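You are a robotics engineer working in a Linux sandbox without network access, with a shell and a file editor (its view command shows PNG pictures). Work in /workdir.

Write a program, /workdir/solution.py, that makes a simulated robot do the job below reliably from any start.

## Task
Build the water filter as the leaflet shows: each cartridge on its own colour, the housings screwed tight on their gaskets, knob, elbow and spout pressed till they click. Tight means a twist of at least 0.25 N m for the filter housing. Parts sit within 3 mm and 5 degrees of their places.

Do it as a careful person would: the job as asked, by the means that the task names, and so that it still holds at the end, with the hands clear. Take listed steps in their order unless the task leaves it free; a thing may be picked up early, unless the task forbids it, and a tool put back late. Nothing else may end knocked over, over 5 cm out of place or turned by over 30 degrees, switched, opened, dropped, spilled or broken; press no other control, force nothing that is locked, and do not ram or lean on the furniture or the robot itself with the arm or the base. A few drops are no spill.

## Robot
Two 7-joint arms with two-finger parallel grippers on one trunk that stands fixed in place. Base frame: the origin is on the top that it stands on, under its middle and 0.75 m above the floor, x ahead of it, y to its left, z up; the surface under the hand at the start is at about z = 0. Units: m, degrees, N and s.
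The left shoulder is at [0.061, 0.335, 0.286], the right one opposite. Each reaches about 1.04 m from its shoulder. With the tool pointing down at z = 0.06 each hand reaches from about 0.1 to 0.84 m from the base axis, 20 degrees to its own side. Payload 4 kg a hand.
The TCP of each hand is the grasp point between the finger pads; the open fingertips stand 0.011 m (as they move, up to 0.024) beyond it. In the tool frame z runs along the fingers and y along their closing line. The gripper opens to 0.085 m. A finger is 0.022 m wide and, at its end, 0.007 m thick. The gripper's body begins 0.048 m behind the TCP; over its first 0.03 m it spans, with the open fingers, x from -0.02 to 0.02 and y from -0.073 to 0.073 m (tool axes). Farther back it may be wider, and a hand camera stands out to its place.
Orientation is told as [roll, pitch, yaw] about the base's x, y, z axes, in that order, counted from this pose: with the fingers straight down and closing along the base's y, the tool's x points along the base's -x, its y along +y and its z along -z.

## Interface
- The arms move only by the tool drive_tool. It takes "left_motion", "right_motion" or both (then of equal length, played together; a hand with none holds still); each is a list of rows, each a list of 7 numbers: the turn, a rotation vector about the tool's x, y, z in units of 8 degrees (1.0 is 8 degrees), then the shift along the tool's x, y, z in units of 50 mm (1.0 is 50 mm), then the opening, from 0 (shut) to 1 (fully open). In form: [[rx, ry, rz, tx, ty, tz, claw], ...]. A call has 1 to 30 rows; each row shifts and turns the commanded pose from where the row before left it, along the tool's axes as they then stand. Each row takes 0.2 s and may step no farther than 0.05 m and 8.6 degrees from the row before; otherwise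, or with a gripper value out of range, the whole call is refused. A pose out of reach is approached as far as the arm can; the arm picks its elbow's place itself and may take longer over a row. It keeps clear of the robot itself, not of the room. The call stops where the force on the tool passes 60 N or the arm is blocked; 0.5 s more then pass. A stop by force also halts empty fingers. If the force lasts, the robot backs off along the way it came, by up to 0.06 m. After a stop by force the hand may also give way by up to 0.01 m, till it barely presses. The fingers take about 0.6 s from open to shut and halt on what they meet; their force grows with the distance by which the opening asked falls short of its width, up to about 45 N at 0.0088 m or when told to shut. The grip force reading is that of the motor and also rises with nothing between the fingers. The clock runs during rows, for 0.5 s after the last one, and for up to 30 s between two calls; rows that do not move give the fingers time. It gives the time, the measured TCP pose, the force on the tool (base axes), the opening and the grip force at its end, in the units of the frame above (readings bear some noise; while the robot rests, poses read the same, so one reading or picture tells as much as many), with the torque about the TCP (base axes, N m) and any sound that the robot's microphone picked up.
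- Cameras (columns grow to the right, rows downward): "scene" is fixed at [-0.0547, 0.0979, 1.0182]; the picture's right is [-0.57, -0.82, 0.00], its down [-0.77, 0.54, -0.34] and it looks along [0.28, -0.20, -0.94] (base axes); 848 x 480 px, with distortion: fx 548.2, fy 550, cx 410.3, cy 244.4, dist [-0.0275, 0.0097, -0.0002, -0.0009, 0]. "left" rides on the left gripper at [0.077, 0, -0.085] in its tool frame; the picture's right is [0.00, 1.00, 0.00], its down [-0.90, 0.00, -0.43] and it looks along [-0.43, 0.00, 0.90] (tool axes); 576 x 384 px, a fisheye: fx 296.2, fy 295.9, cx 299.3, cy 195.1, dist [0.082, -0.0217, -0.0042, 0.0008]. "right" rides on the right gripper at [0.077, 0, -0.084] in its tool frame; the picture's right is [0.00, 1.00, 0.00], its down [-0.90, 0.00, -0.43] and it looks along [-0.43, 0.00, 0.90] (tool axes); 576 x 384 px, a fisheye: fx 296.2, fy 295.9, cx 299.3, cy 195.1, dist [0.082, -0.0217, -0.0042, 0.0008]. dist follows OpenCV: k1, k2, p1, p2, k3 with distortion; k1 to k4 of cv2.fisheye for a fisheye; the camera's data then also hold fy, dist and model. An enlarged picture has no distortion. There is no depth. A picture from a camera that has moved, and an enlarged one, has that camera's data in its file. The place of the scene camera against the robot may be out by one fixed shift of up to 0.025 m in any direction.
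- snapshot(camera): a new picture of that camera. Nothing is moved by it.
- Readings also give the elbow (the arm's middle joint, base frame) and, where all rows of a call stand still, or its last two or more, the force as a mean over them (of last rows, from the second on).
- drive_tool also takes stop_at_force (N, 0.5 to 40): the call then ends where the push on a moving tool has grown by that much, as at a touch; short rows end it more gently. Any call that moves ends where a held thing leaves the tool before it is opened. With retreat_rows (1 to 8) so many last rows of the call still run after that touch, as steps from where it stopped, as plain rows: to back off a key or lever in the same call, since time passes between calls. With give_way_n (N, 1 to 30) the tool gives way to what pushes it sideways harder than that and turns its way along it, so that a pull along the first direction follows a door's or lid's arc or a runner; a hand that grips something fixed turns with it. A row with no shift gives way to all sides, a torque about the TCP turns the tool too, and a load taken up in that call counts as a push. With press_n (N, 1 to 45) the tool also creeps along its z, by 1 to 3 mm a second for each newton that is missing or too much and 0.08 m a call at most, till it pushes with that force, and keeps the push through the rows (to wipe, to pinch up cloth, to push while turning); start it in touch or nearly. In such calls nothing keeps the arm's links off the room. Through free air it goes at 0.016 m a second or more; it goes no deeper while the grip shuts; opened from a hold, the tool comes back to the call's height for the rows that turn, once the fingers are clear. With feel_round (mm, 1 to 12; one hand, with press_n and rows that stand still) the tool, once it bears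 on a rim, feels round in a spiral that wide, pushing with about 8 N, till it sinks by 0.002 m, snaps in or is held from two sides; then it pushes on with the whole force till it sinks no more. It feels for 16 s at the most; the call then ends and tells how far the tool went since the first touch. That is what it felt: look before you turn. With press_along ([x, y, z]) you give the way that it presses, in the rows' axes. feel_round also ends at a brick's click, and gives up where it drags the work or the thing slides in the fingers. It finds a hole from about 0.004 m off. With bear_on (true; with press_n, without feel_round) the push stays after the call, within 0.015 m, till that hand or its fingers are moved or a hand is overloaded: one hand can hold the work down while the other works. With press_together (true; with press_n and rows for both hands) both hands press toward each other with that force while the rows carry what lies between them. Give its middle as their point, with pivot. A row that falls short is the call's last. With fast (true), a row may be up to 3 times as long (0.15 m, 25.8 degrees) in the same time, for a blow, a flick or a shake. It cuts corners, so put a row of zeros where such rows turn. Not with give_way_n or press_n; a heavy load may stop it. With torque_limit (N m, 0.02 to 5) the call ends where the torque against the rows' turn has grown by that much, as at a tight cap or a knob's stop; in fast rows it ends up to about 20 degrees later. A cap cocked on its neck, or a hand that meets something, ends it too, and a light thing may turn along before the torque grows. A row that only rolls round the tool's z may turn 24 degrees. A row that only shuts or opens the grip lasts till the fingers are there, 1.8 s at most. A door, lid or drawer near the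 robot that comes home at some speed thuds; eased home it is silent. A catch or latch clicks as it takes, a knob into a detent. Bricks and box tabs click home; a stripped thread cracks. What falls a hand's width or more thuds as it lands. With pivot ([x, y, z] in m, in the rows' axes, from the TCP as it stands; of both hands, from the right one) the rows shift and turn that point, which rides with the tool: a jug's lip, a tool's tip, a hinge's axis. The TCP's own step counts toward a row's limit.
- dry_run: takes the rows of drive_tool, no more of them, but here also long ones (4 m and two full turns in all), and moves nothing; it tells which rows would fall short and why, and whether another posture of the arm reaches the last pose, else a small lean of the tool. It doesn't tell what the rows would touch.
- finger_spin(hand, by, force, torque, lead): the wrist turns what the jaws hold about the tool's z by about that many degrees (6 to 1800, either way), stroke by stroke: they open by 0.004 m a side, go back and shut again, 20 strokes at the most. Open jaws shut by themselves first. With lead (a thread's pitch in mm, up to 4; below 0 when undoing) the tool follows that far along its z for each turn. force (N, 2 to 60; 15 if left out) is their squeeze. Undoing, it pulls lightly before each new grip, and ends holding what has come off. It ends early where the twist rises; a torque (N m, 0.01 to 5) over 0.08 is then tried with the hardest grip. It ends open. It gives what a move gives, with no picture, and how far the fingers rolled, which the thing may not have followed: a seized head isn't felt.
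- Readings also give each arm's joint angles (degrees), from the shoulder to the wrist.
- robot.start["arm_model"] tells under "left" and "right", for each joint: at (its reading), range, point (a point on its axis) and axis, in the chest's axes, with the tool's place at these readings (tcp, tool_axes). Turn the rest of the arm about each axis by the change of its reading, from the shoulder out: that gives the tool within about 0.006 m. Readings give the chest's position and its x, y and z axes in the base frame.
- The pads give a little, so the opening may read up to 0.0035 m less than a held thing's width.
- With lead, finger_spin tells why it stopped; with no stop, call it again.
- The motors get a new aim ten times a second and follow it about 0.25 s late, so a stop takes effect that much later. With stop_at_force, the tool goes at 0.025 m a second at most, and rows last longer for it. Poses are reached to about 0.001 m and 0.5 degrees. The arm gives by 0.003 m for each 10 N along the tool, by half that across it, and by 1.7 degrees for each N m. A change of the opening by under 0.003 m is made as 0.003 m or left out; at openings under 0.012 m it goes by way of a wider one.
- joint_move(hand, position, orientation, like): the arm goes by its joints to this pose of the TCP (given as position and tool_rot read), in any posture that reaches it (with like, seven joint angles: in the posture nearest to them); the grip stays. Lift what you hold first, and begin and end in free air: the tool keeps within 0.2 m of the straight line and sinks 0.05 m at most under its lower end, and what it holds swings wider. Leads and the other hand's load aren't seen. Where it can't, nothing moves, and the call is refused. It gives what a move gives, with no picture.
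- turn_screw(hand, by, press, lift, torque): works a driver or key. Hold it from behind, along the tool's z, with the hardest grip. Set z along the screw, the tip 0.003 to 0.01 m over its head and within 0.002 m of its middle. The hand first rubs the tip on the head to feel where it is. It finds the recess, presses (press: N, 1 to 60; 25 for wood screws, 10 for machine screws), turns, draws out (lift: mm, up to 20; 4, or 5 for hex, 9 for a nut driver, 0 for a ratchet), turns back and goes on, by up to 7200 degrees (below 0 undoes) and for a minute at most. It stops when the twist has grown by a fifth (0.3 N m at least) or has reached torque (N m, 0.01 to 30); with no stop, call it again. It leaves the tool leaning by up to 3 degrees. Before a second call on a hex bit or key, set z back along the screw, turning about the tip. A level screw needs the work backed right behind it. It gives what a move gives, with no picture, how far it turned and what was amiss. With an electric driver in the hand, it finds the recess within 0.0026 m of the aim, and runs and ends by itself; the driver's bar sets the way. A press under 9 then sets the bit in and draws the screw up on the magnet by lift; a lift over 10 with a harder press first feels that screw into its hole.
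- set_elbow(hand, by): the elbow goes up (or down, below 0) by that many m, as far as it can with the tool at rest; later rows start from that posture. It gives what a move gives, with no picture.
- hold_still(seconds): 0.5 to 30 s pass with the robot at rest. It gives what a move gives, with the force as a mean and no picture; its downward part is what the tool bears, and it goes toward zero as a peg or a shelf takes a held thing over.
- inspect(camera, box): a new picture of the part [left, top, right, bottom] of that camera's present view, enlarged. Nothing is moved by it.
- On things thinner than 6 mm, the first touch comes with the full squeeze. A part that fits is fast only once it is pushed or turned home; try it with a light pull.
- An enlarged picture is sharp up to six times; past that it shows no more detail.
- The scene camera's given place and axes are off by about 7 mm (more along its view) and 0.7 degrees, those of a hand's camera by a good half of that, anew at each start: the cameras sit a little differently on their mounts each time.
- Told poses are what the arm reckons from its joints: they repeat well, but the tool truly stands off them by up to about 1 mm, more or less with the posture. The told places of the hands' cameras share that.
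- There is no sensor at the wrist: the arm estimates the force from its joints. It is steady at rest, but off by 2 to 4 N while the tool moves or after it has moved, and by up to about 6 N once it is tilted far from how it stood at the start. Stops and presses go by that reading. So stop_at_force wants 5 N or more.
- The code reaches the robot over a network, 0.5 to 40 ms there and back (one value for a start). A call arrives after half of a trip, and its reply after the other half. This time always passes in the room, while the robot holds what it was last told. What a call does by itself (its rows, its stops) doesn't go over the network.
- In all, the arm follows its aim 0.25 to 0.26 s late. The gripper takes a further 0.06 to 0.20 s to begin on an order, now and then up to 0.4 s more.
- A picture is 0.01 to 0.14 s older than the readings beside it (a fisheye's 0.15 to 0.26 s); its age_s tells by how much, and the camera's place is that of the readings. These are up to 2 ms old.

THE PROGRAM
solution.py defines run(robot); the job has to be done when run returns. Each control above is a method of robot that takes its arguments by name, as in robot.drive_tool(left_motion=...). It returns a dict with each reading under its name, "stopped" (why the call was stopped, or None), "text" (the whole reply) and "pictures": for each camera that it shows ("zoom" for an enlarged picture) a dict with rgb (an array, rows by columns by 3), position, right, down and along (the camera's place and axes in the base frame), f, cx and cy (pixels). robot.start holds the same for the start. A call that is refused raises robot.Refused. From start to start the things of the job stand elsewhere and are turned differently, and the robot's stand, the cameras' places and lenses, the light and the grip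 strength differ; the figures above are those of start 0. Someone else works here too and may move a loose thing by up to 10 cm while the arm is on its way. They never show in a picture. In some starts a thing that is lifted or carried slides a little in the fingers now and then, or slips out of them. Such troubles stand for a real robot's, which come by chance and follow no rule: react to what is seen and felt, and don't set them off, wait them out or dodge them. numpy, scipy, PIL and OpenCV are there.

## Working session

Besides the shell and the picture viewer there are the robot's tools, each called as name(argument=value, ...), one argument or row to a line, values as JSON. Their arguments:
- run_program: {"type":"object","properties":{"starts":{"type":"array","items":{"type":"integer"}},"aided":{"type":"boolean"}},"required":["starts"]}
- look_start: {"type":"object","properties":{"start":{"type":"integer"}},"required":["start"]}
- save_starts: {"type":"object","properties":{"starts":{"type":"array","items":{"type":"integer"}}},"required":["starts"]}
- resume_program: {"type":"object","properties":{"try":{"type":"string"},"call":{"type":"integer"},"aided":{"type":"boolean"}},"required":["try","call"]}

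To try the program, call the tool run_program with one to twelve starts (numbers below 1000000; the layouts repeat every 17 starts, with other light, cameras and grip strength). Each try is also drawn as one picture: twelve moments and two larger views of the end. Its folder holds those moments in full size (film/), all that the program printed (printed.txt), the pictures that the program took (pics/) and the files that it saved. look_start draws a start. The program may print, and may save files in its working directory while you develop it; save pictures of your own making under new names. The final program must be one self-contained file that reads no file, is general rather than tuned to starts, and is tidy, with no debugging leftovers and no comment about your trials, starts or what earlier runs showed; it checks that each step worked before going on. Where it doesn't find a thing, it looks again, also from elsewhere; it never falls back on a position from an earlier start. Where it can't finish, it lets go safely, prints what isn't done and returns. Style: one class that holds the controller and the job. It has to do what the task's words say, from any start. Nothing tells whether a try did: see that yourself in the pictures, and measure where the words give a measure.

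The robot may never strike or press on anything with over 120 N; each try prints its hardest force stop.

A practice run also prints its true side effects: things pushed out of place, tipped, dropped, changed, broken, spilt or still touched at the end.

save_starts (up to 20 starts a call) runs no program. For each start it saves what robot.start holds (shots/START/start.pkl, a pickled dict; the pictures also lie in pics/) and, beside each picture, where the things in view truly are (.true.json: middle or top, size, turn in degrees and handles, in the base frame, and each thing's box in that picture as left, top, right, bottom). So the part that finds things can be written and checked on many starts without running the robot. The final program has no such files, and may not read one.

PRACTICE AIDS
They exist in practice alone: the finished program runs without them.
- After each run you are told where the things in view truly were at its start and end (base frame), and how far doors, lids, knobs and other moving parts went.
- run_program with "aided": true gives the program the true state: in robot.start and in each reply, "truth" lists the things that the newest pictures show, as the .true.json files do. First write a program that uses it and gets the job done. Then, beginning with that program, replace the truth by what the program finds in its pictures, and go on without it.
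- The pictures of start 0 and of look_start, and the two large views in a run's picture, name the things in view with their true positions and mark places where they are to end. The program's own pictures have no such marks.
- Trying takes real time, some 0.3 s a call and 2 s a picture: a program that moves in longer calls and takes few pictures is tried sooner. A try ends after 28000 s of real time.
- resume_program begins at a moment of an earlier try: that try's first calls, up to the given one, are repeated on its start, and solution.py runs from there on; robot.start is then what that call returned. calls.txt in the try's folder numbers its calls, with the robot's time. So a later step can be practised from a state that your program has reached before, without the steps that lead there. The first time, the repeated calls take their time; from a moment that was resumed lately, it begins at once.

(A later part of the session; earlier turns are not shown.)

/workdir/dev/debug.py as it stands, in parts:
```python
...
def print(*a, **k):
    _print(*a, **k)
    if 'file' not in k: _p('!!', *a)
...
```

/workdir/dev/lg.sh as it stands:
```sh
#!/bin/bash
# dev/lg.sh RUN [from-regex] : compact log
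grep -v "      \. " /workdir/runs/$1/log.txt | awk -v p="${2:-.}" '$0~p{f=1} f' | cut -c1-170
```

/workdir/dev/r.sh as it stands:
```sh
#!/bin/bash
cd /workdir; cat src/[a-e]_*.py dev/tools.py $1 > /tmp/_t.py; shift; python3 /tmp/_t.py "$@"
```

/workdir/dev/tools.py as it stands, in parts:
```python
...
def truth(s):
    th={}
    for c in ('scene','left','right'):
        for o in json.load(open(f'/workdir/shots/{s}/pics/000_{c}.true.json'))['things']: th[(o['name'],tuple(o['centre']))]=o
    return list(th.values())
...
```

View /workdir/runs/038_start95/film.png

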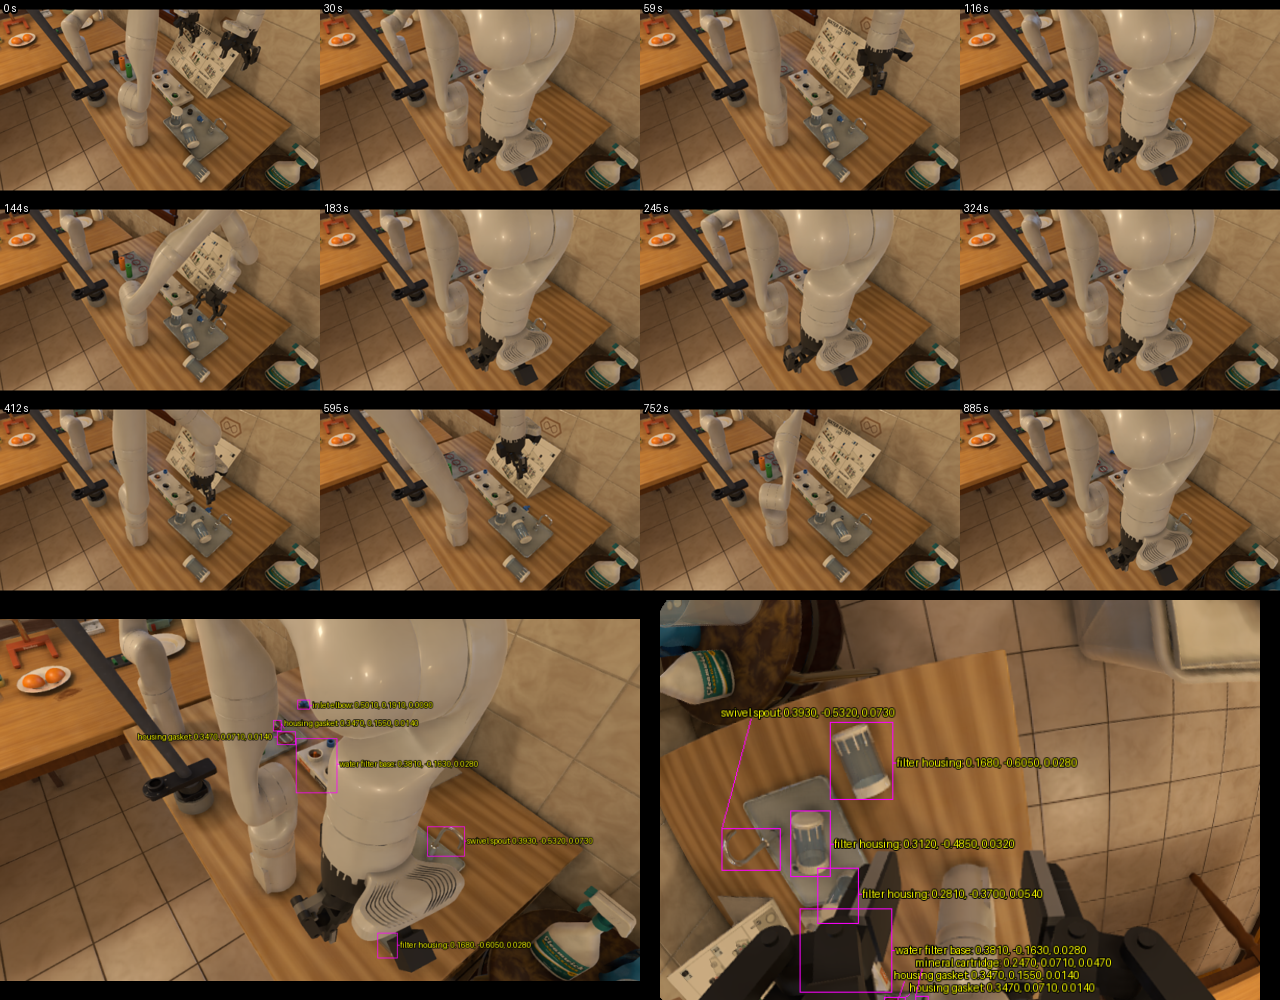

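```bash
cd /workdir; cat dev/tools.py | head -60; cat > /tmp/a2.py <<'E'
for s in range(17):
    T=truth(s); print(s,[(o['name'],np.round(o['centre'],3).tolist(),round(o['yaw']),o.get('size')) for o in T if 'tray' in o['name'] or 'leaf' in o['name']], [(np.round(o['centre'][:2],2).tolist(),round(o['yaw'])) for o in T if o['name'].endswith('base')])
print([o['name'] for o in T])
E
dev/r.sh /tmp/a2.py
```

```text
import pickle,json,glob,sys,os
np.set_printoptions(precision=4,suppress=True,linewidth=200)
def load(run):
    V=pickle.load(open(f'{run}/views.pkl','rb')); out=[]
    for f,v in zip(sorted(glob.glob(f'{run}/pics/*_zoom.png')),V):
        j=json.load(open(f[:-4]+'.json')); j['rgb']=cv2.imread(f)[:,:,::-1]
        w=make_view(j,v['read']@v.get('mount',v['nominal'])); w.file=f; w.info=v; w.tool=v['read']; w.hand=v['hand']; hide_behind(w,w.tool,gripper_pieces(v['opening'])); out.append(w)
    return out
def draw(view,model,pose,im=None,col=(0,255,255),r=12):
    im=view.rgb[:,:,::-1].astype(np.uint8).copy() if im is None else im
    p=project(view,model,inv(view.camera)@pose); at,seen=p.at,p.seen
    for u in at[0][seen[0]]: cv2.circle(im,(int(u[0]*16),int(u[1]*16)),r,col,-1,cv2.LINE_AA,4)
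    return im
def sheet(ims,nc,sc=1,out='pics/a.png'):
    ims=[cv2.resize(i,None,fx=sc,fy=sc,interpolation=cv2.INTER_AREA) for i in ims]
    ims+= [ims[0]*0]*(-len(ims)%nc)
    cv2.imwrite(out,np.vstack([np.hstack(ims[i:i+nc]) for i in range(0,len(ims),nc)]))
def onplane(view,u,pose,axis,val):
    c=inv(pose)@view.camera; d=c[:3,:3]@np.append((np.array(u,float)-view.centre)/view.f,1)
    return c[:3,3]+d*(val-c[axis,3])/d[axis]
def truth(s):
    th={}
    for c in ('scene','left','right'):
        for o in json.load(open(f'/workdir/shots/{s}/pics/000_{c}.true.json'))['things']: th[(o['name'],tuple(o['centre']))]=o
    return list(th.values())
def told(f,corr=np.zeros(6)):
    j=json.load(open(f[:-4]+'.json')); j['rgb']=cv2.imread(f)[:,:,::-1]
    v=make_view(j,camera_pose(j)@moved(np.eye(4),corr)); v.file=f; return v
def fitdims(views,build,g,pose,psig,free,spans,gsig=0.002):
    """build(g)->model ; pose may be list per view"""
    K=list(free); x=np.zeros(6+len(K)); sig=np.r_[np.maximum(psig,1e-7),[gsig]*len(K)]
    def M(x): return build({**g,**{k:g[k]+d for k,d in zip(K,x[6:])}}),moved(pose,x[:6])
    for span in spans:
        J,O,W,S=[],[],[],[]
        ms=[M(x+e) for e in 1e-6*np.eye(len(x)+1,len(x),-1)]
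        for v in views:
            pr=[(q.at,q.tangents,q.depth,q.seen) for q in (project(v,m,inv(v.camera)@p) for m,p in ms)]
            at,t,d,seen=[a[0] for a in pr[0]]; u=np.flatnonzero(seen)
            if getattr(v,'mask',None) is not None: u=u[v.mask[at[u,1].astype(int),at[u,0].astype(int)]==0]
            if len(u)<5: continue
            n=t[u,::-1]*[1,-1]/norm(t[u],axis=1,keepdims=True); w=max(span*v.f/np.median(d[u]),2)
            o,wt=nearest_edges(v,at[u],n,w)
            J.append(np.array([((p[0][0][u]-at[u])*n).sum(1)/1e-6 for p in pr[1:]]).T); O.append(o); W.append(wt); S.append(np.full(len(u),w))
        J,O,W,S=map(np.concatenate,(J,O,W,S)); st=np.zeros(len(x))
        for part in (1,.7,.5,.35,.25,.25):
            tr=W/(1+((O-J@st)/(part*S))**2)**2/(0.4*S)**2
            st=np.linalg.solve(J.T@(tr[:,None]*J)+np.diag(sig**-2),J.T@(tr*O)-x/sig**2)
        x+=st
    print('share %.2f'%np.mean((W>.2)&(abs(O-J@st)<.6*S)),'pose',(x[:3]*1e3).round(2),np.degrees(x[3:6]).round(2),{k:round(float(g[k]+d)*1e3,2) for k,d in zip(K,x[6:])})
    return M(x)
def fitview(run,n):
    run='/workdir/runs/'+run
    F=next(f for f in pickle.load(open(f'{run}/fits.pkl','rb')) if f['n']==n)
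    f=sorted(glob.glob(f'{run}/pics/*_zoom.png'),key=lambda f:int(os.path.basename(f).split('_')[0]))[F['pic']-1+('resumed' in open(f'{run}/log.txt').readline())]
    j=json.load(open(f[:-4]+'.json')); j['rgb']=cv2.imread(f)[:,:,::-1]
    v=make_view(j,F['camera']); v.tool=F['tool']; v.veil=cv2.imdecode(F['veil'],-1).astype(np.float32)/1e4; v.F=F; v.file=f
    return v
0 [('water filter leaflet', [0.608, -0.053, 0.133], -87, [0.42, 0.193, 0.265]), ('filter housing tray', [0.305, -0.355, 0.011], 180, [0.2, 0.26, 0.021]), ('filter cartridge tray', [0.298, 0.258, 0.006], 1, [0.2, 0.26, 0.012])] [([0.33, -0.08], 14)]
1 [('water filter leaflet', [0.576, -0.212, 0.133], -88, [0.42, 0.193, 0.265]), ('filter housing tray', [0.255, -0.505, 0.011], 180, [0.2, 0.26, 0.021])] [([0.3, -0.21], -160)]
2 [('water filter leaflet', [0.527, -0.114, 0.133], -100, [0.42, 0.193, 0.265]), ('filter cartridge tray', [0.255, 0.105, 0.006], 0, [0.2, 0.26, 0.012])] [([0.29, -0.19], -99)]
3 [('filter housing tray', [0.305, -0.455, 0.011], 180, [0.2, 0.26, 0.021]), ('water filter leaflet', [0.633, -0.132, 0.133], -90, [0.42, 0.193, 0.265])] [([0.37, -0.14], -36)]
4 [('filter housing tray', [0.305, -0.505, 0.011], 180, [0.2, 0.26, 0.021]), ('water filter leaflet', [0.614, -0.178, 0.133], -86, [0.42, 0.193, 0.265]), ('filter cartridge tray', [0.305, 0.105, 0.006], 0, [0.2, 0.26, 0.012])] [([0.34, -0.2], 49)]
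5 [('water filter leaflet', [0.636, -0.131, 0.133], -90, [0.42, 0.193, 0.265]), ('filter housing tray', [0.311, -0.448, 0.011], -176, [0.2, 0.26, 0.021])] [([0.36, -0.12], 24)]
6 [('water filter leaflet', [0.559, -0.231, 0.133], -95, [0.42, 0.193, 0.265]), ('filter cartridge tray', [0.248, 0.11, 0.006], -4, [0.2, 0.26, 0.012])] [([0.36, -0.18], -90)]
7 [('filter housing tray', [0.306, -0.451, 0.011], 179, [0.2, 0.26, 0.021]), ('water filter leaflet', [0.609, -0.178, 0.133], -90, [0.42, 0.193, 0.265])] [([0.38, -0.15], -91)]
8 [('water filter leaflet', [0.519, -0.128, 0.133], -91, [0.42, 0.193, 0.265]), ('filter housing tray', [0.256, -0.5, 0.011], -179, [0.2, 0.26, 0.021]), ('filter cartridge tray', [0.248, 0.102, 0.006], 3, [0.2, 0.26, 0.012])] [([0.31, -0.19], -93)]
9 [('water filter leaflet', [0.583, -0.084, 0.133], -91, [0.42, 0.193, 0.265]), ('filter housing tray', [0.255, -0.405, 0.011], 180, [0.2, 0.26, 0.021])] [([0.3, -0.11], 148)]
10 [('water filter leaflet', [0.615, -0.141, 0.133], -94, [0.42, 0.193, 0.265]), ('filter housing tray', [0.305, -0.455, 0.011], 180, [0.2, 0.26, 0.021])] [([0.38, -0.16], -94)]
11 [('filter housing tray', [0.255, -0.505, 0.011], 180, [0.2, 0.26, 0.021]), ('water filter leaflet', [0.577, -0.237, 0.133], -88, [0.42, 0.193, 0.265])] [([0.3, -0.19], 25)]
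12 [('filter housing tray', [0.305, -0.455, 0.011], 180, [0.2, 0.26, 0.021]), ('water filter leaflet', [0.633, -0.178, 0.133], -89, [0.42, 0.193, 0.265]), ('filter cartridge tray', [0.296, 0.176, 0.006], 1, [0.2, 0.26, 0.012])] [([0.36, -0.2], 10)]
13 [('filter housing tray', [0.305, -0.455, 0.011], 180, [0.2, 0.26, 0.021]), ('water filter leaflet', [0.621, -0.168, 0.133], -91, [0.42, 0.193, 0.265])] [([0.41, -0.14], -84)]
14 [('filter housing tray', [0.261, -0.492, 0.011], -180, [0.2, 0.26, 0.021]), ('water filter leaflet', [0.574, -0.179, 0.133], -89, [0.42, 0.193, 0.265]), ('filter cartridge tray', [0.254, 0.125, 0.006], -1, [0.2, 0.26, 0.012])] [([0.29, -0.21], 33)]
15 [('water filter leaflet', [0.532, -0.139, 0.133], -88, [0.42, 0.193, 0.265]), ('filter housing tray', [0.205, -0.505, 0.011], 180, [0.2, 0.26, 0.021])] [([0.27, -0.2], 115)]
16 [('water filter leaflet', [0.607, -0.167, 0.133], -87, [0.42, 0.193, 0.265]), ('filter housing tray', [0.305, -0.455, 0.011], 180, [0.2, 0.26, 0.021])] [([0.33, -0.1], 171)]
['water filter base', 'housing gasket', 'sediment cartridge', 'housing gasket', 'carbon cartridge', 'housing gasket', 'mineral cartridge', 'filter housing', 'filter housing', 'filter housing', 'swivel spout', 'inlet elbow', 'tap knob', 'water filter leaflet', 'spray bottle trigger', 'filter housing tray']
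```

```bash
cd /workdir; for r in 015_start7 023_start38 032_start74 033_start72 033_start77 037_start93 037_start87 037_start95; do echo == $r; grep -B5 -A0 "slipped out" runs/$r/log.txt | cut -c1-150 | head -20; done 2>&1 | cut -c1-150
```

```text
== 015_start7
 294.3       . d l 3 [359.3, 214.5, 36.7] F [1.3, 0.9, 1.6] T -0.02 w 0.0063 q [1, -60] 
 296.2       . d l 7 [358.7, 214.1, 66.1] F [-0.1, -0.3, -0.3] T 0.0 w 0.0063 q [1, -60] 20 
 296.2   insert
 297.4       . d l 3 [358.4, 214.4, 120.2] F [0.0, 0.4, 0.7] T -0.09 w 0.0063 q [2, -60] 
 300.8       . d l 3 [395.6, 150.2, 123.8] F [-0.1, 0.2, 0.5] T -0.03 w 0.0207 q [0, -48] 
 300.8 !! gasket: it slipped out of the fingers
== 023_start38
 438.7       . d r 4 [463.4, -241.4, 47.1] F [-2.6, -1.4, -0.5] T 0.02 w 0.0036 q [3, -97] 
 438.7       . settled (0.3 0.1 0.4|-0.1 0.2 -0.1)
 440.1       . d r 4 [463.7, -241.1, 28.2] F [-3.7, 0.2, -0.3] T 0.18 w 0.0024 q [4, -97] 8 row 4 (right hand): the held thing left the tool; the comm
 440.1    forget gasket [ 0.483  -0.2406  0.0069]
 441.5       . d r 3 [463.7, -241.1, 28.2] F [-3.7, 0.0, -0.5] T 0.17 w 0.0124 q [4, -97] 
 441.5 !! gasket: it slipped out of the fingers
== 032_start74
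 359.3       . d l 7 [282.9, 83.3, 66.5] F [1.0, 0.3, -0.4] T -0.18 w 0.0065 q [-1, -29] 20 
 359.3   insert
 360.6       . d l 3 [283.2, 83.6, 119.6] F [1.6, 0.3, -0.2] T -0.07 w 0.0032 q [-2, -29] row 3 (left hand): the held thing left the tool; the command
 360.6    forget gasket [0.292  0.1073 0.0972]
 361.9       . d l 3 [283.2, 83.5, 119.5] F [1.6, 0.2, 0.0] T -0.07 w 0.0133 q [-2, -29] 
 361.9 !! gasket: it slipped out of the fingers
== 033_start72
 722.0       . d r 6 [149.0, -555.8, 66.7] F [0.8, -0.7, -4.2] T 0.17 w 0.0548 q [2, -8] 20 
 722.0   insert
 724.9       . d r 8 [148.4, -556.4, 260.0] F [0.0, -1.8, -3.9] T 0.15 w 0.0 q [3, -15] row 8 (right hand): the held thing left the tool; the commande
 724.9    forget housing [ 0.1597 -0.5159  0.251 ]
 726.6       . d r 3 [148.1, -556.5, 259.9] F [-0.2, -1.8, -3.9] T 0.15 w 0.0693 q [3, -15] 
 726.6 !! housing: it slipped out of the fingers
== 033_start77
 522.8       . d r 6 [200.3, 118.3, 108.9] F [0.1, -0.6, -0.9] T -0.13 w 0.035 q [-1, -13] 20 
 522.8   insert
 524.3       . d r 3 [200.3, 118.1, 159.8] F [0.7, -1.3, 1.1] T -0.04 w 0.0 q [-1, -13] row 3 (right hand): the held thing left the tool; the commande
 524.3    forget cartridge [0.2003 0.1181 0.1271]
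 525.9       . d r 3 [200.2, 118.0, 159.5] F [0.7, -1.3, 0.9] T -0.08 w 0.0498 q [-1, -13] 
 525.9 !! cartridge: it slipped out of the fingers
== 037_start93
 338.2       . d l 3 [298.7, 165.6, 36.0] F [-0.1, -0.5, 7.7] T 0.1 w 0.0131 q [1, -63] 6 
 339.5       . d l 3 [298.6, 165.9, 36.0] F [-0.1, 0.4, 7.5] T 0.09 w 0.0065 q [1, -64] 
 341.3       . d l 7 [298.4, 165.8, 64.2] F [0.0, -1.7, 1.4] T -0.02 w 0.0021 q [2, -64] 20 row 7 (left hand): the held thing left the tool; the comma
 341.3    forget gasket [0.2856 0.1875 0.0417]
 342.6       . d l 3 [298.5, 165.8, 64.2] F [-0.7, -2.0, 1.2] T -0.02 w 0.0131 q [2, -64] 
 342.6 !! gasket: it slipped out of the fingers
--
 391.1   insert
 392.3       . d l 3 [300.1, 163.8, 120.5] F [0.1, -0.2, 0.6] T 0.05 w 0.0065 q [2, -63] 
 394.4       . j l 0 [327.4, 106.7, 123.8] F [0.5, 0.4, 0.4] T 0.11 w 0.0029 q [2, -43] stopped (left hand): the held thing left the tool; the command
 394.4    forget gasket [0.3248 0.1318 0.1014]
 395.8       . d l 3 [327.4, 106.8, 123.7] F [0.0, -0.7, 0.2] T 0.12 w 0.0123 q [2, -44] 
 395.8 !! gasket: it slipped out of the fingers
--
 434.0   insert
 435.4       . d l 3 [291.1, 138.0, 140.4] F [0.3, -1.4, 1.1] T 0.09 w 0.0061 q [2, 58] 
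 437.3       . j l 0 [335.6, 1.1, 143.8] F [-0.7, -1.6, 1.1] T 0.12 w 0.004 q [0, 57] stopped (left hand): the held thing left the tool; the commanded
 437.3    forget gasket [ 0.3565 -0.0022  0.1175]
 438.7       . d l 3 [337.5, 4.2, 143.9] F [0.3, -1.5, 2.6] T 0.13 w 0.0127 q [0, 56] 
 438.7 !! gasket: it slipped out of the fingers
== 037_start87
 348.7       . d l 6 [312.8, 169.0, 66.2] F [2.8, 0.4, -3.9] T 0.12 w 0.0064 q [1, -71] 20 
 348.7   insert
 350.4       . d l 3 [313.5, 169.2, 120.1] F [3.2, 0.7, -2.9] T 0.2 w 0.0041 q [1, -71] row 3 (left hand): the held thing left the tool; the commanded
 350.4    forget gasket [0.2973 0.1883 0.0975]
 351.7       . d l 3 [313.5, 169.2, 120.0] F [3.2, 0.7, -2.9] T 0.19 w 0.0127 q [1, -71] 
 351.7 !! gasket: it slipped out of the fingers
--
 406.8   insert
 409.2       . d l 8 [288.4, 186.6, 260.3] F [1.2, 0.0, -2.5] T 0.14 w 0.0064 q [-2, 95] 
 411.6       . j l 0 [314.1, -106.6, 272.6] F [-2.1, -1.6, -1.5] T 0.06 w 0.0041 q [-3, 71] stopped (left hand): the held thing left the tool; the com
 411.6    forget gasket [ 0.3315 -0.1214  0.2477]
 413.5       . d l 3 [314.3, -106.4, 273.1] F [1.3, 1.0, -2.5] T 0.23 w 0.0127 q [-3, 71] 
 413.5 !! gasket: it slipped out of the fingers
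== 037_start95
 145.6       . d r 5 [363.6, -437.9, 199.5] F [-1.1, -0.4, 0.0] T -0.18 w 0.0347 q [0, 11] 
 149.1       . j r 0 [437.7, -47.5, 200.1] F [-0.7, -0.4, -0.8] T 0.02 w 0.0347 q [-1, 35] 
 150.2       . d r 4 [437.4, -48.6, 130.7] F [-0.9, -0.6, 0.6] T 0.17 w 0.0 q [-1, 32] row 4 (right hand): the held thing left the tool; the commanded
 150.2    forget elbow [ 0.437  -0.0569  0.1028]
 151.7       . d r 3 [437.7, -48.3, 130.7] F [-1.0, -0.4, 1.2] T 0.16 w 0.0484 q [-1, 32] 
 151.7 !! elbow: it slipped out of the fingers
```

```bash
cd /workdir; ls runs/038_start95/pics | head -40 | tr '\n' ' '; python3 - <<'E'
import cv2,glob,os,numpy as np
F=sorted(glob.glob('/workdir/runs/038_start95/pics/*_zoom.png'),key=lambda f:int(os.path.basename(f).split('_')[0]))
print(len(F), cv2.imread(F[10]).shape)
ims=[cv2.imread(F[i-1]) for i in (11,13,23,24,25,26)]
cv2.imwrite('/workdir/pics/a.png',np.vstack([np.hstack([cv2.resize(i,(600,600)) for i in ims[k:k+3]]) for k in (0,3)]))
E
```

```text
000_left.json 000_left.png 000_right.json 000_right.png 000_scene.json 000_scene.png 005_zoom.json 005_zoom.png 007_zoom.json 007_zoom.png 014_zoom.json 014_zoom.png 018_zoom.json 018_zoom.png 024_zoom.json 024_zoom.png 028_zoom.json 028_zoom.png 030_zoom.json 030_zoom.png 035_zoom.json 035_zoom.png 039_zoom.json 039_zoom.png 045_zoom.json 045_zoom.png 049_zoom.json 049_zoom.png 053_zoom.json 053_zoom.png 058_zoom.json 058_zoom.png 063_zoom.json 063_zoom.png 067_zoom.json 067_zoom.png 070_zoom.json 070_zoom.png 074_zoom.json 074_zoom.png 89 (576, 576, 3)
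```

View /workdir/pics/a.png

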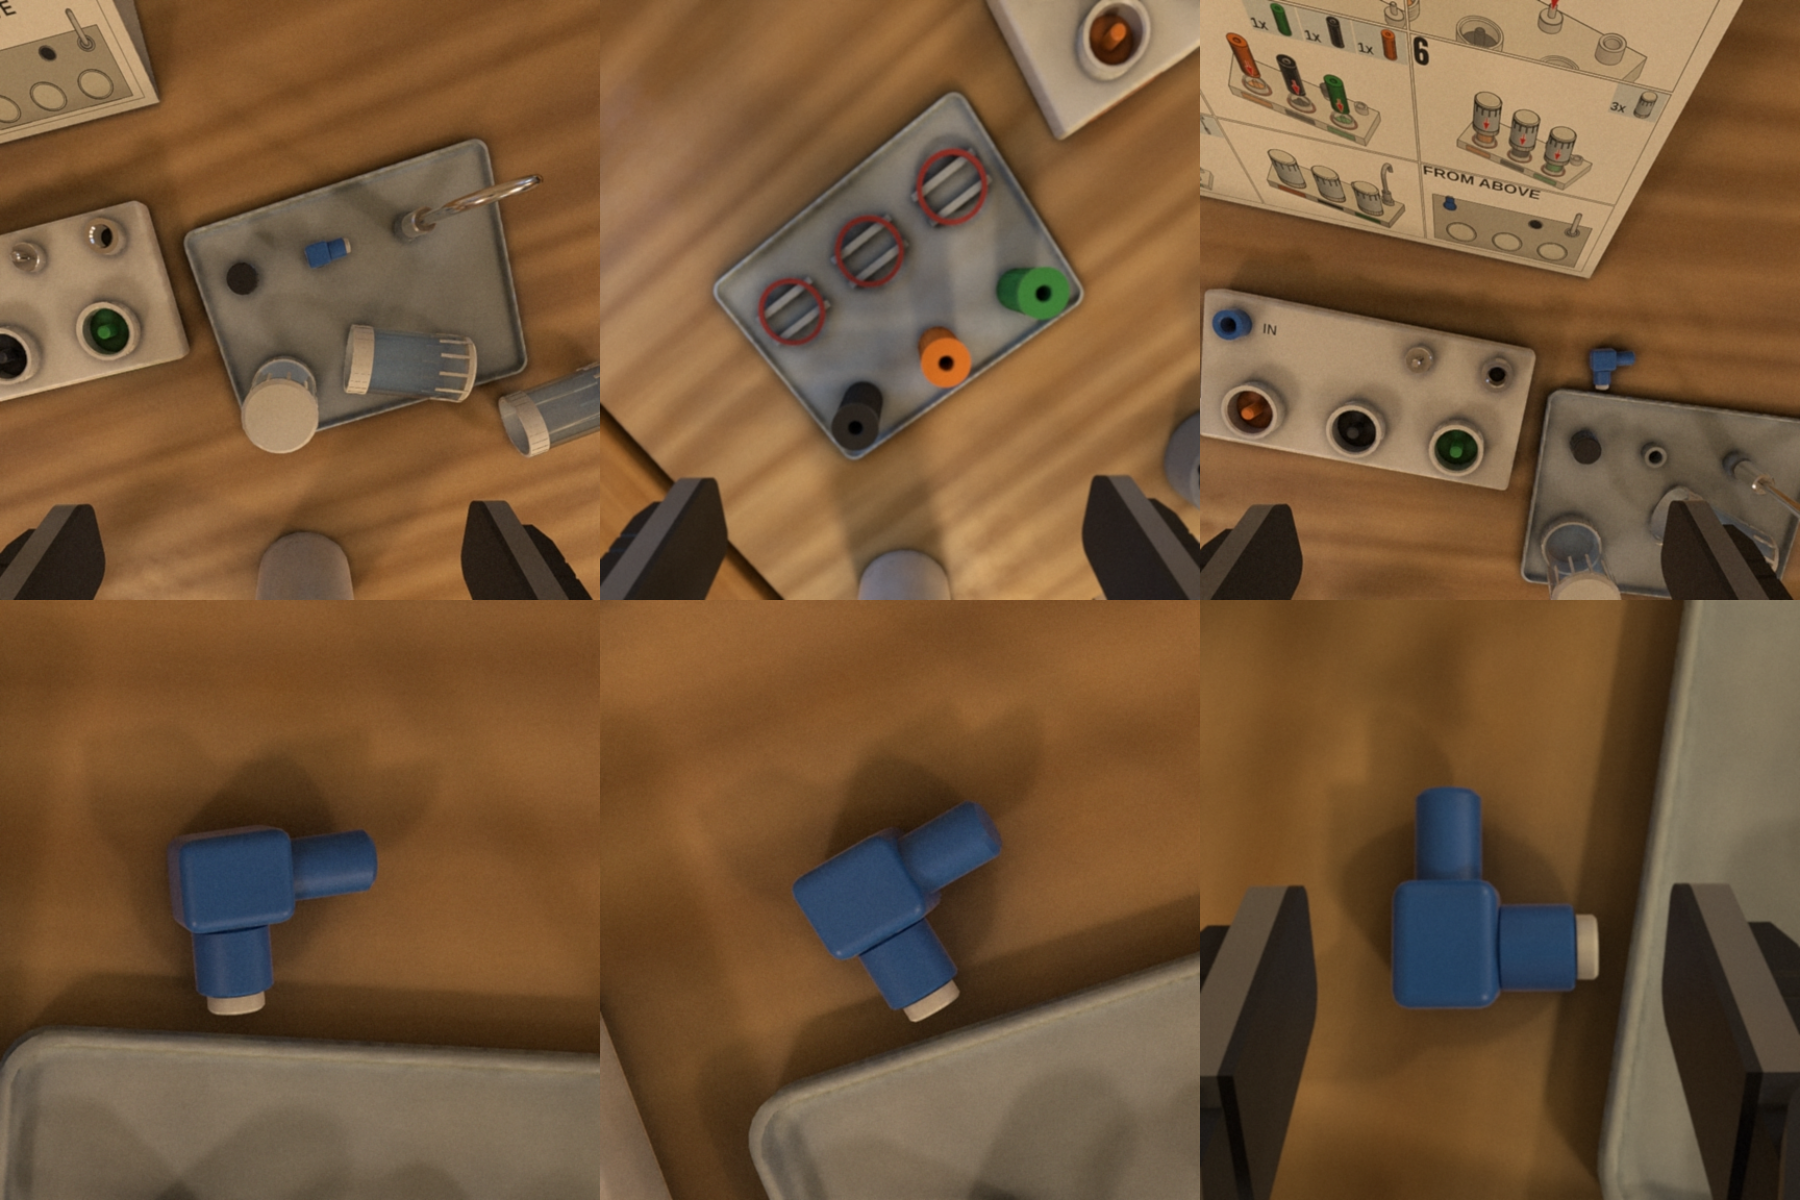

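```bash
cd /workdir; dev/lg.sh 038_start94 "DROP knob" | head -32; dev/lg.sh 038_start85 "DROP knob" | head -24; for s in 86 88 89 90 92 95 96; do echo == $s; dev/lg.sh 038_start$s "DROP knob" | grep "DROP\|locate\|plan\|!!\|press" | head -12; done
```

```text
 852.9 ** DROP knob [ 0.4397 -0.343   0.1193]
 854.4    forget knob [ 0.4404 -0.3443  0.1194]
 854.4 !! knob: it slipped out of the fingers
 854.4   find_base
 865.3    follow base #32 0.72 True d (-0.2 -0.1 0.0|-0.0 -0.0 0.0)
 877.5   found knob [ 0.381  -0.3444  0.0147] lean 0 0.69  pic 78
 887.2    locate #33 0.67 True [ 0.3801 -0.3449  0.0128] lean 1 d (-1.0 -0.5 -1.9|0.7 -0.7 -0.0)
 887.2   plan knob right cost 1.0 tilt 5 w 0.026 [ 0.3801 -0.3449  0.0128] lean 0 
 894.6    follow knob #34 0.59 True d (0.1 -0.2 -0.6|-0.1 -0.1 -0.0)
 898.5    follow knob #35 0.53 True d (0.1 0.1 0.1|-0.1 -0.1 -0.0)
 902.9   insert
 908.0    load #36 0.60 True d (-3.6 0.1 4.8|0.1 5.1 -0.0)
 908.0    follow base #37 0.69 True d (-0.4 -0.6 0.0|-0.1 -0.0 0.1)
 912.2    load #38 0.69 True d (0.1 0.1 0.0|-0.0 1.5 -0.0)
 912.2    follow base #39 0.68 True d (0.1 -0.1 -0.0|0.1 -0.1 -0.1)
 932.2 !! knob: the knob doesn't go in
 932.2   find_base
 946.2    follow base #40 0.70 True d (0.2 0.6 0.0|0.0 0.0 0.0)
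 946.2   insert
 961.2    load #41 0.52 True d (3.3 -0.3 -3.9|0.2 -3.3 0.0)
 961.2    follow base #42 0.71 True d (-0.4 -0.6 0.0|0.0 -0.0 -0.0)
 965.6    load #43 0.59 True d (0.0 -0.0 0.0|-0.0 0.1 0.0)
 965.6    follow base #44 0.68 True d (-0.1 -0.2 -0.1|-0.1 0.1 -0.0)
 987.5 !! knob: the knob doesn't go in
 987.5   find_base
1001.4    follow base #45 0.70 True d (0.6 0.7 0.0|-0.0 -0.0 0.1)
1001.4   insert
1014.9    load #46 0.54 True d (-1.2 0.1 -3.5|0.0 -3.6 -0.0)
1014.9    follow base #47 0.74 True d (-0.3 -0.6 0.1|-0.0 -0.1 -0.0)
1019.4    load #48 0.58 True d (0.1 0.1 -0.0|0.1 0.1 -0.0)
1019.4    follow base #49 0.67 True d (-0.1 0.0 -0.0|0.0 -0.0 -0.0)
1042.2 !! knob: the knob doesn't go in
 992.9 ** DROP knob [ 0.4457 -0.1383  0.1197]
 994.2    forget knob [ 0.4458 -0.1384  0.1197]
 994.2 !! knob: it slipped out of the fingers
 994.2   find_base
1006.0    follow base #39 0.63 True d (0.0 0.1 -0.0|0.0 0.0 0.0)
1010.1   found knob [ 0.4594 -0.1473  0.0163] lean 0 0.45  pic 94
1019.5    forget knob [ 0.4594 -0.1473  0.0163]
1019.5    locate #40 0.00 False [ 0.4594 -0.1473  0.0163] lean 0 d (0.0 0.0 0.0|0.0 0.0 0.0)
1023.2   found knob [ 0.4564 -0.1477  0.0125] lean 0 0.53  pic 97
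1033.5    forget knob [ 0.4564 -0.1477  0.0125]
1033.5    locate #41 0.34 False [ 0.4564 -0.1477  0.0125] lean 0 d (0.0 0.0 0.0|0.0 0.0 0.0)
1144.1   found knob [ 0.4573 -0.1472  0.0144] lean 0 0.55  pic 109
1155.9    forget knob [ 0.4573 -0.1472  0.0144]
1155.9    locate #42 0.37 False [ 0.4573 -0.1472  0.0144] lean 0 d (0.0 0.0 0.0|0.0 0.0 0.0)
1228.3    forget housing [ 0.2888 -0.4401  0.0303]
1228.3   found housing [ 0.2883 -0.4404  0.0319] lean 89 0.14  pic 117
1245.2    locate #43 0.39 True [ 0.2882 -0.44    0.0313] lean 90 d (-0.1 0.4 -0.6|-0.1 -0.1 0.4)
1319.2   found knob [ 0.4572 -0.1471  0.0151] lean 0 0.74  pic 124
1331.4    forget knob [ 0.4572 -0.1471  0.0151]
1331.4    locate #44 0.34 False [ 0.4572 -0.1471  0.0151] lean 0 d (0.0 0.0 0.0|0.0 0.0 0.0)
1450.1    forget housing [ 0.2882 -0.44    0.0313]
1450.1   found housing [ 0.2883 -0.4403  0.0298] lean 89 0.07  pic 135
1467.7    locate #45 0.38 True [ 0.2884 -0.4402  0.032 ] lean 90 d (0.2 0.2 2.2|-0.3 -0.5 0.3)
1480.0 !! knob: not found: knob
== 86
 756.2 ** DROP knob [ 0.2684 -0.2631  0.0737]
 757.8 !! knob: it slipped out of the fingers
 797.8    locate #31 0.72 True [ 0.2688 -0.2621  0.0533] lean 0 d (-0.4 -0.1 2.5|0.5 -0.2 -0.0)
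 829.0    press clicked
== 88
 257.6 ** DROP knob [ 0.4177 -0.2472  0.0993]
 258.9 !! knob: it slipped out of the fingers
 298.0    locate #21 0.48 True [ 0.4347 -0.3514  0.014 ] lean 92 d (-1.2 -0.6 -3.0|0.2 2.5 -0.6)
 306.4   plan knob right cost 8.2 tilt 20 w 0.026 [ 0.4347 -0.3514  0.014 ] lean 92 
 355.5    press clicked
== 89
1090.8 ** DROP knob [ 0.4463 -0.2966  0.098 ]
1092.2 !! knob: it slipped out of the fingers
1125.5    locate #35 0.00 False [ 0.4315 -0.2903  0.0156] lean 0 d (0.0 0.0 0.0|0.0 0.0 0.0)
1175.9    locate #36 0.47 True [ 0.4287 -0.2906  0.0136] lean 90 d (-0.1 -0.5 -0.7|-0.0 -0.1 -1.4)
1270.7    locate #37 0.35 True [ 0.2849 -0.6075  0.0317] lean 90 d (0.0 -0.6 -0.8|0.0 0.2 0.3)
1334.1    locate #38 0.00 False [ 0.4325 -0.2862  0.0147] lean 0 d (0.0 0.0 0.0|0.0 0.0 0.0)
1341.0    locate #39 0.00 False [ 0.431  -0.2901  0.017 ] lean 90 d (0.0 0.0 0.0|0.0 0.0 0.0)
1362.1    locate #40 0.39 False [ 0.4286 -0.2899  0.0139] lean 90 d (0.0 0.0 0.0|-0.0 -0.0 -0.0)
1394.3    locate #41 0.46 True [ 0.4288 -0.2903  0.0133] lean 90 d (-0.2 -0.6 -1.0|0.0 -0.0 1.1)
1394.3   plan knob left cost 6.4 tilt 35 w 0.026 [ 0.4288 -0.2903  0.0133] lean 89 
1463.4    press clicked
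== 90
 426.1 ** DROP knob [ 0.3961 -0.1287  0.0993]
 427.4 !! knob: it slipped out of the fingers
 452.3    locate #28 0.58 True [ 0.4085 -0.0942  0.0435] lean 90 d (-0.5 0.2 0.8|0.0 0.1 1.9)
 464.0   plan knob right cost 11.4 tilt 5 w 0.026 [ 0.4085 -0.0942  0.0435] lean 89 via (470.0 -281.0 13.0|-69.3 69.3 69.3)
 517.2   plan knob left cost 5.3 tilt 35 w 0.026 [ 0.4701 -0.2695  0.0125] lean 89 
 571.6    press clicked
== 92
 724.0 ** DROP knob [ 0.4198 -0.2325  0.0987]
 725.5 !! knob: it slipped out of the fingers
 751.4    locate #32 0.66 True [ 0.405  -0.2284  0.0404] lean 0 d (-0.3 -0.2 1.2|0.1 -0.4 0.0)
 768.7   plan knob right cost 29.4 tilt 0 w 0.026 [ 0.405  -0.2284  0.0404] lean 0 
 785.6 !! knob: the right hand met something
 813.3   plan knob right cost 30.1 tilt 23 w 0.026 [ 0.4043 -0.2288  0.0403] lean 0 
 856.1    press clicked
== 95
 817.2 ** DROP knob [ 0.4199 -0.209   0.0959]
 818.5 !! knob: it slipped out of the fingers
 843.9    locate #46 0.67 True [ 0.4199 -0.2094  0.0538] lean 1 d (-0.1 0.0 2.9|0.6 0.1 0.0)
 873.9    press clicked
== 96
 702.9 ** DROP knob [ 0.3768 -0.2112  0.0992]
 704.2 !! knob: it slipped out of the fingers
 729.4    locate #39 0.63 True [ 0.3764 -0.2113  0.0411] lean 1 d (0.1 -1.1 1.4|0.9 -0.5 0.0)
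 729.4   plan knob right cost 1.4 tilt 0 w 0.026 [ 0.3764 -0.2113  0.0411] lean 0 
 781.8    press clicked
```

```bash
cd /workdir; python3 - <<'E'
import cv2,numpy as np
L=[('94',33),('94',34),('94',38),('85',40),('85',42),('89',35),('89',36),('89',41),('88',21),('90',28),('96',39),('92',32)]
ims=[]
for r,n in L:
    i=cv2.imread(f'/workdir/runs/038_start{r}/fit{n:03d}.jpg'); cv2.putText(i,r,(5,60),0,1,(255,255,255),2); ims.append(cv2.resize(i,(450,450)))
cv2.imwrite('/workdir/pics/a.png',np.vstack([np.hstack(ims[k:k+4]) for k in (0,4,8)]))
E
```

```text
(no output)
```

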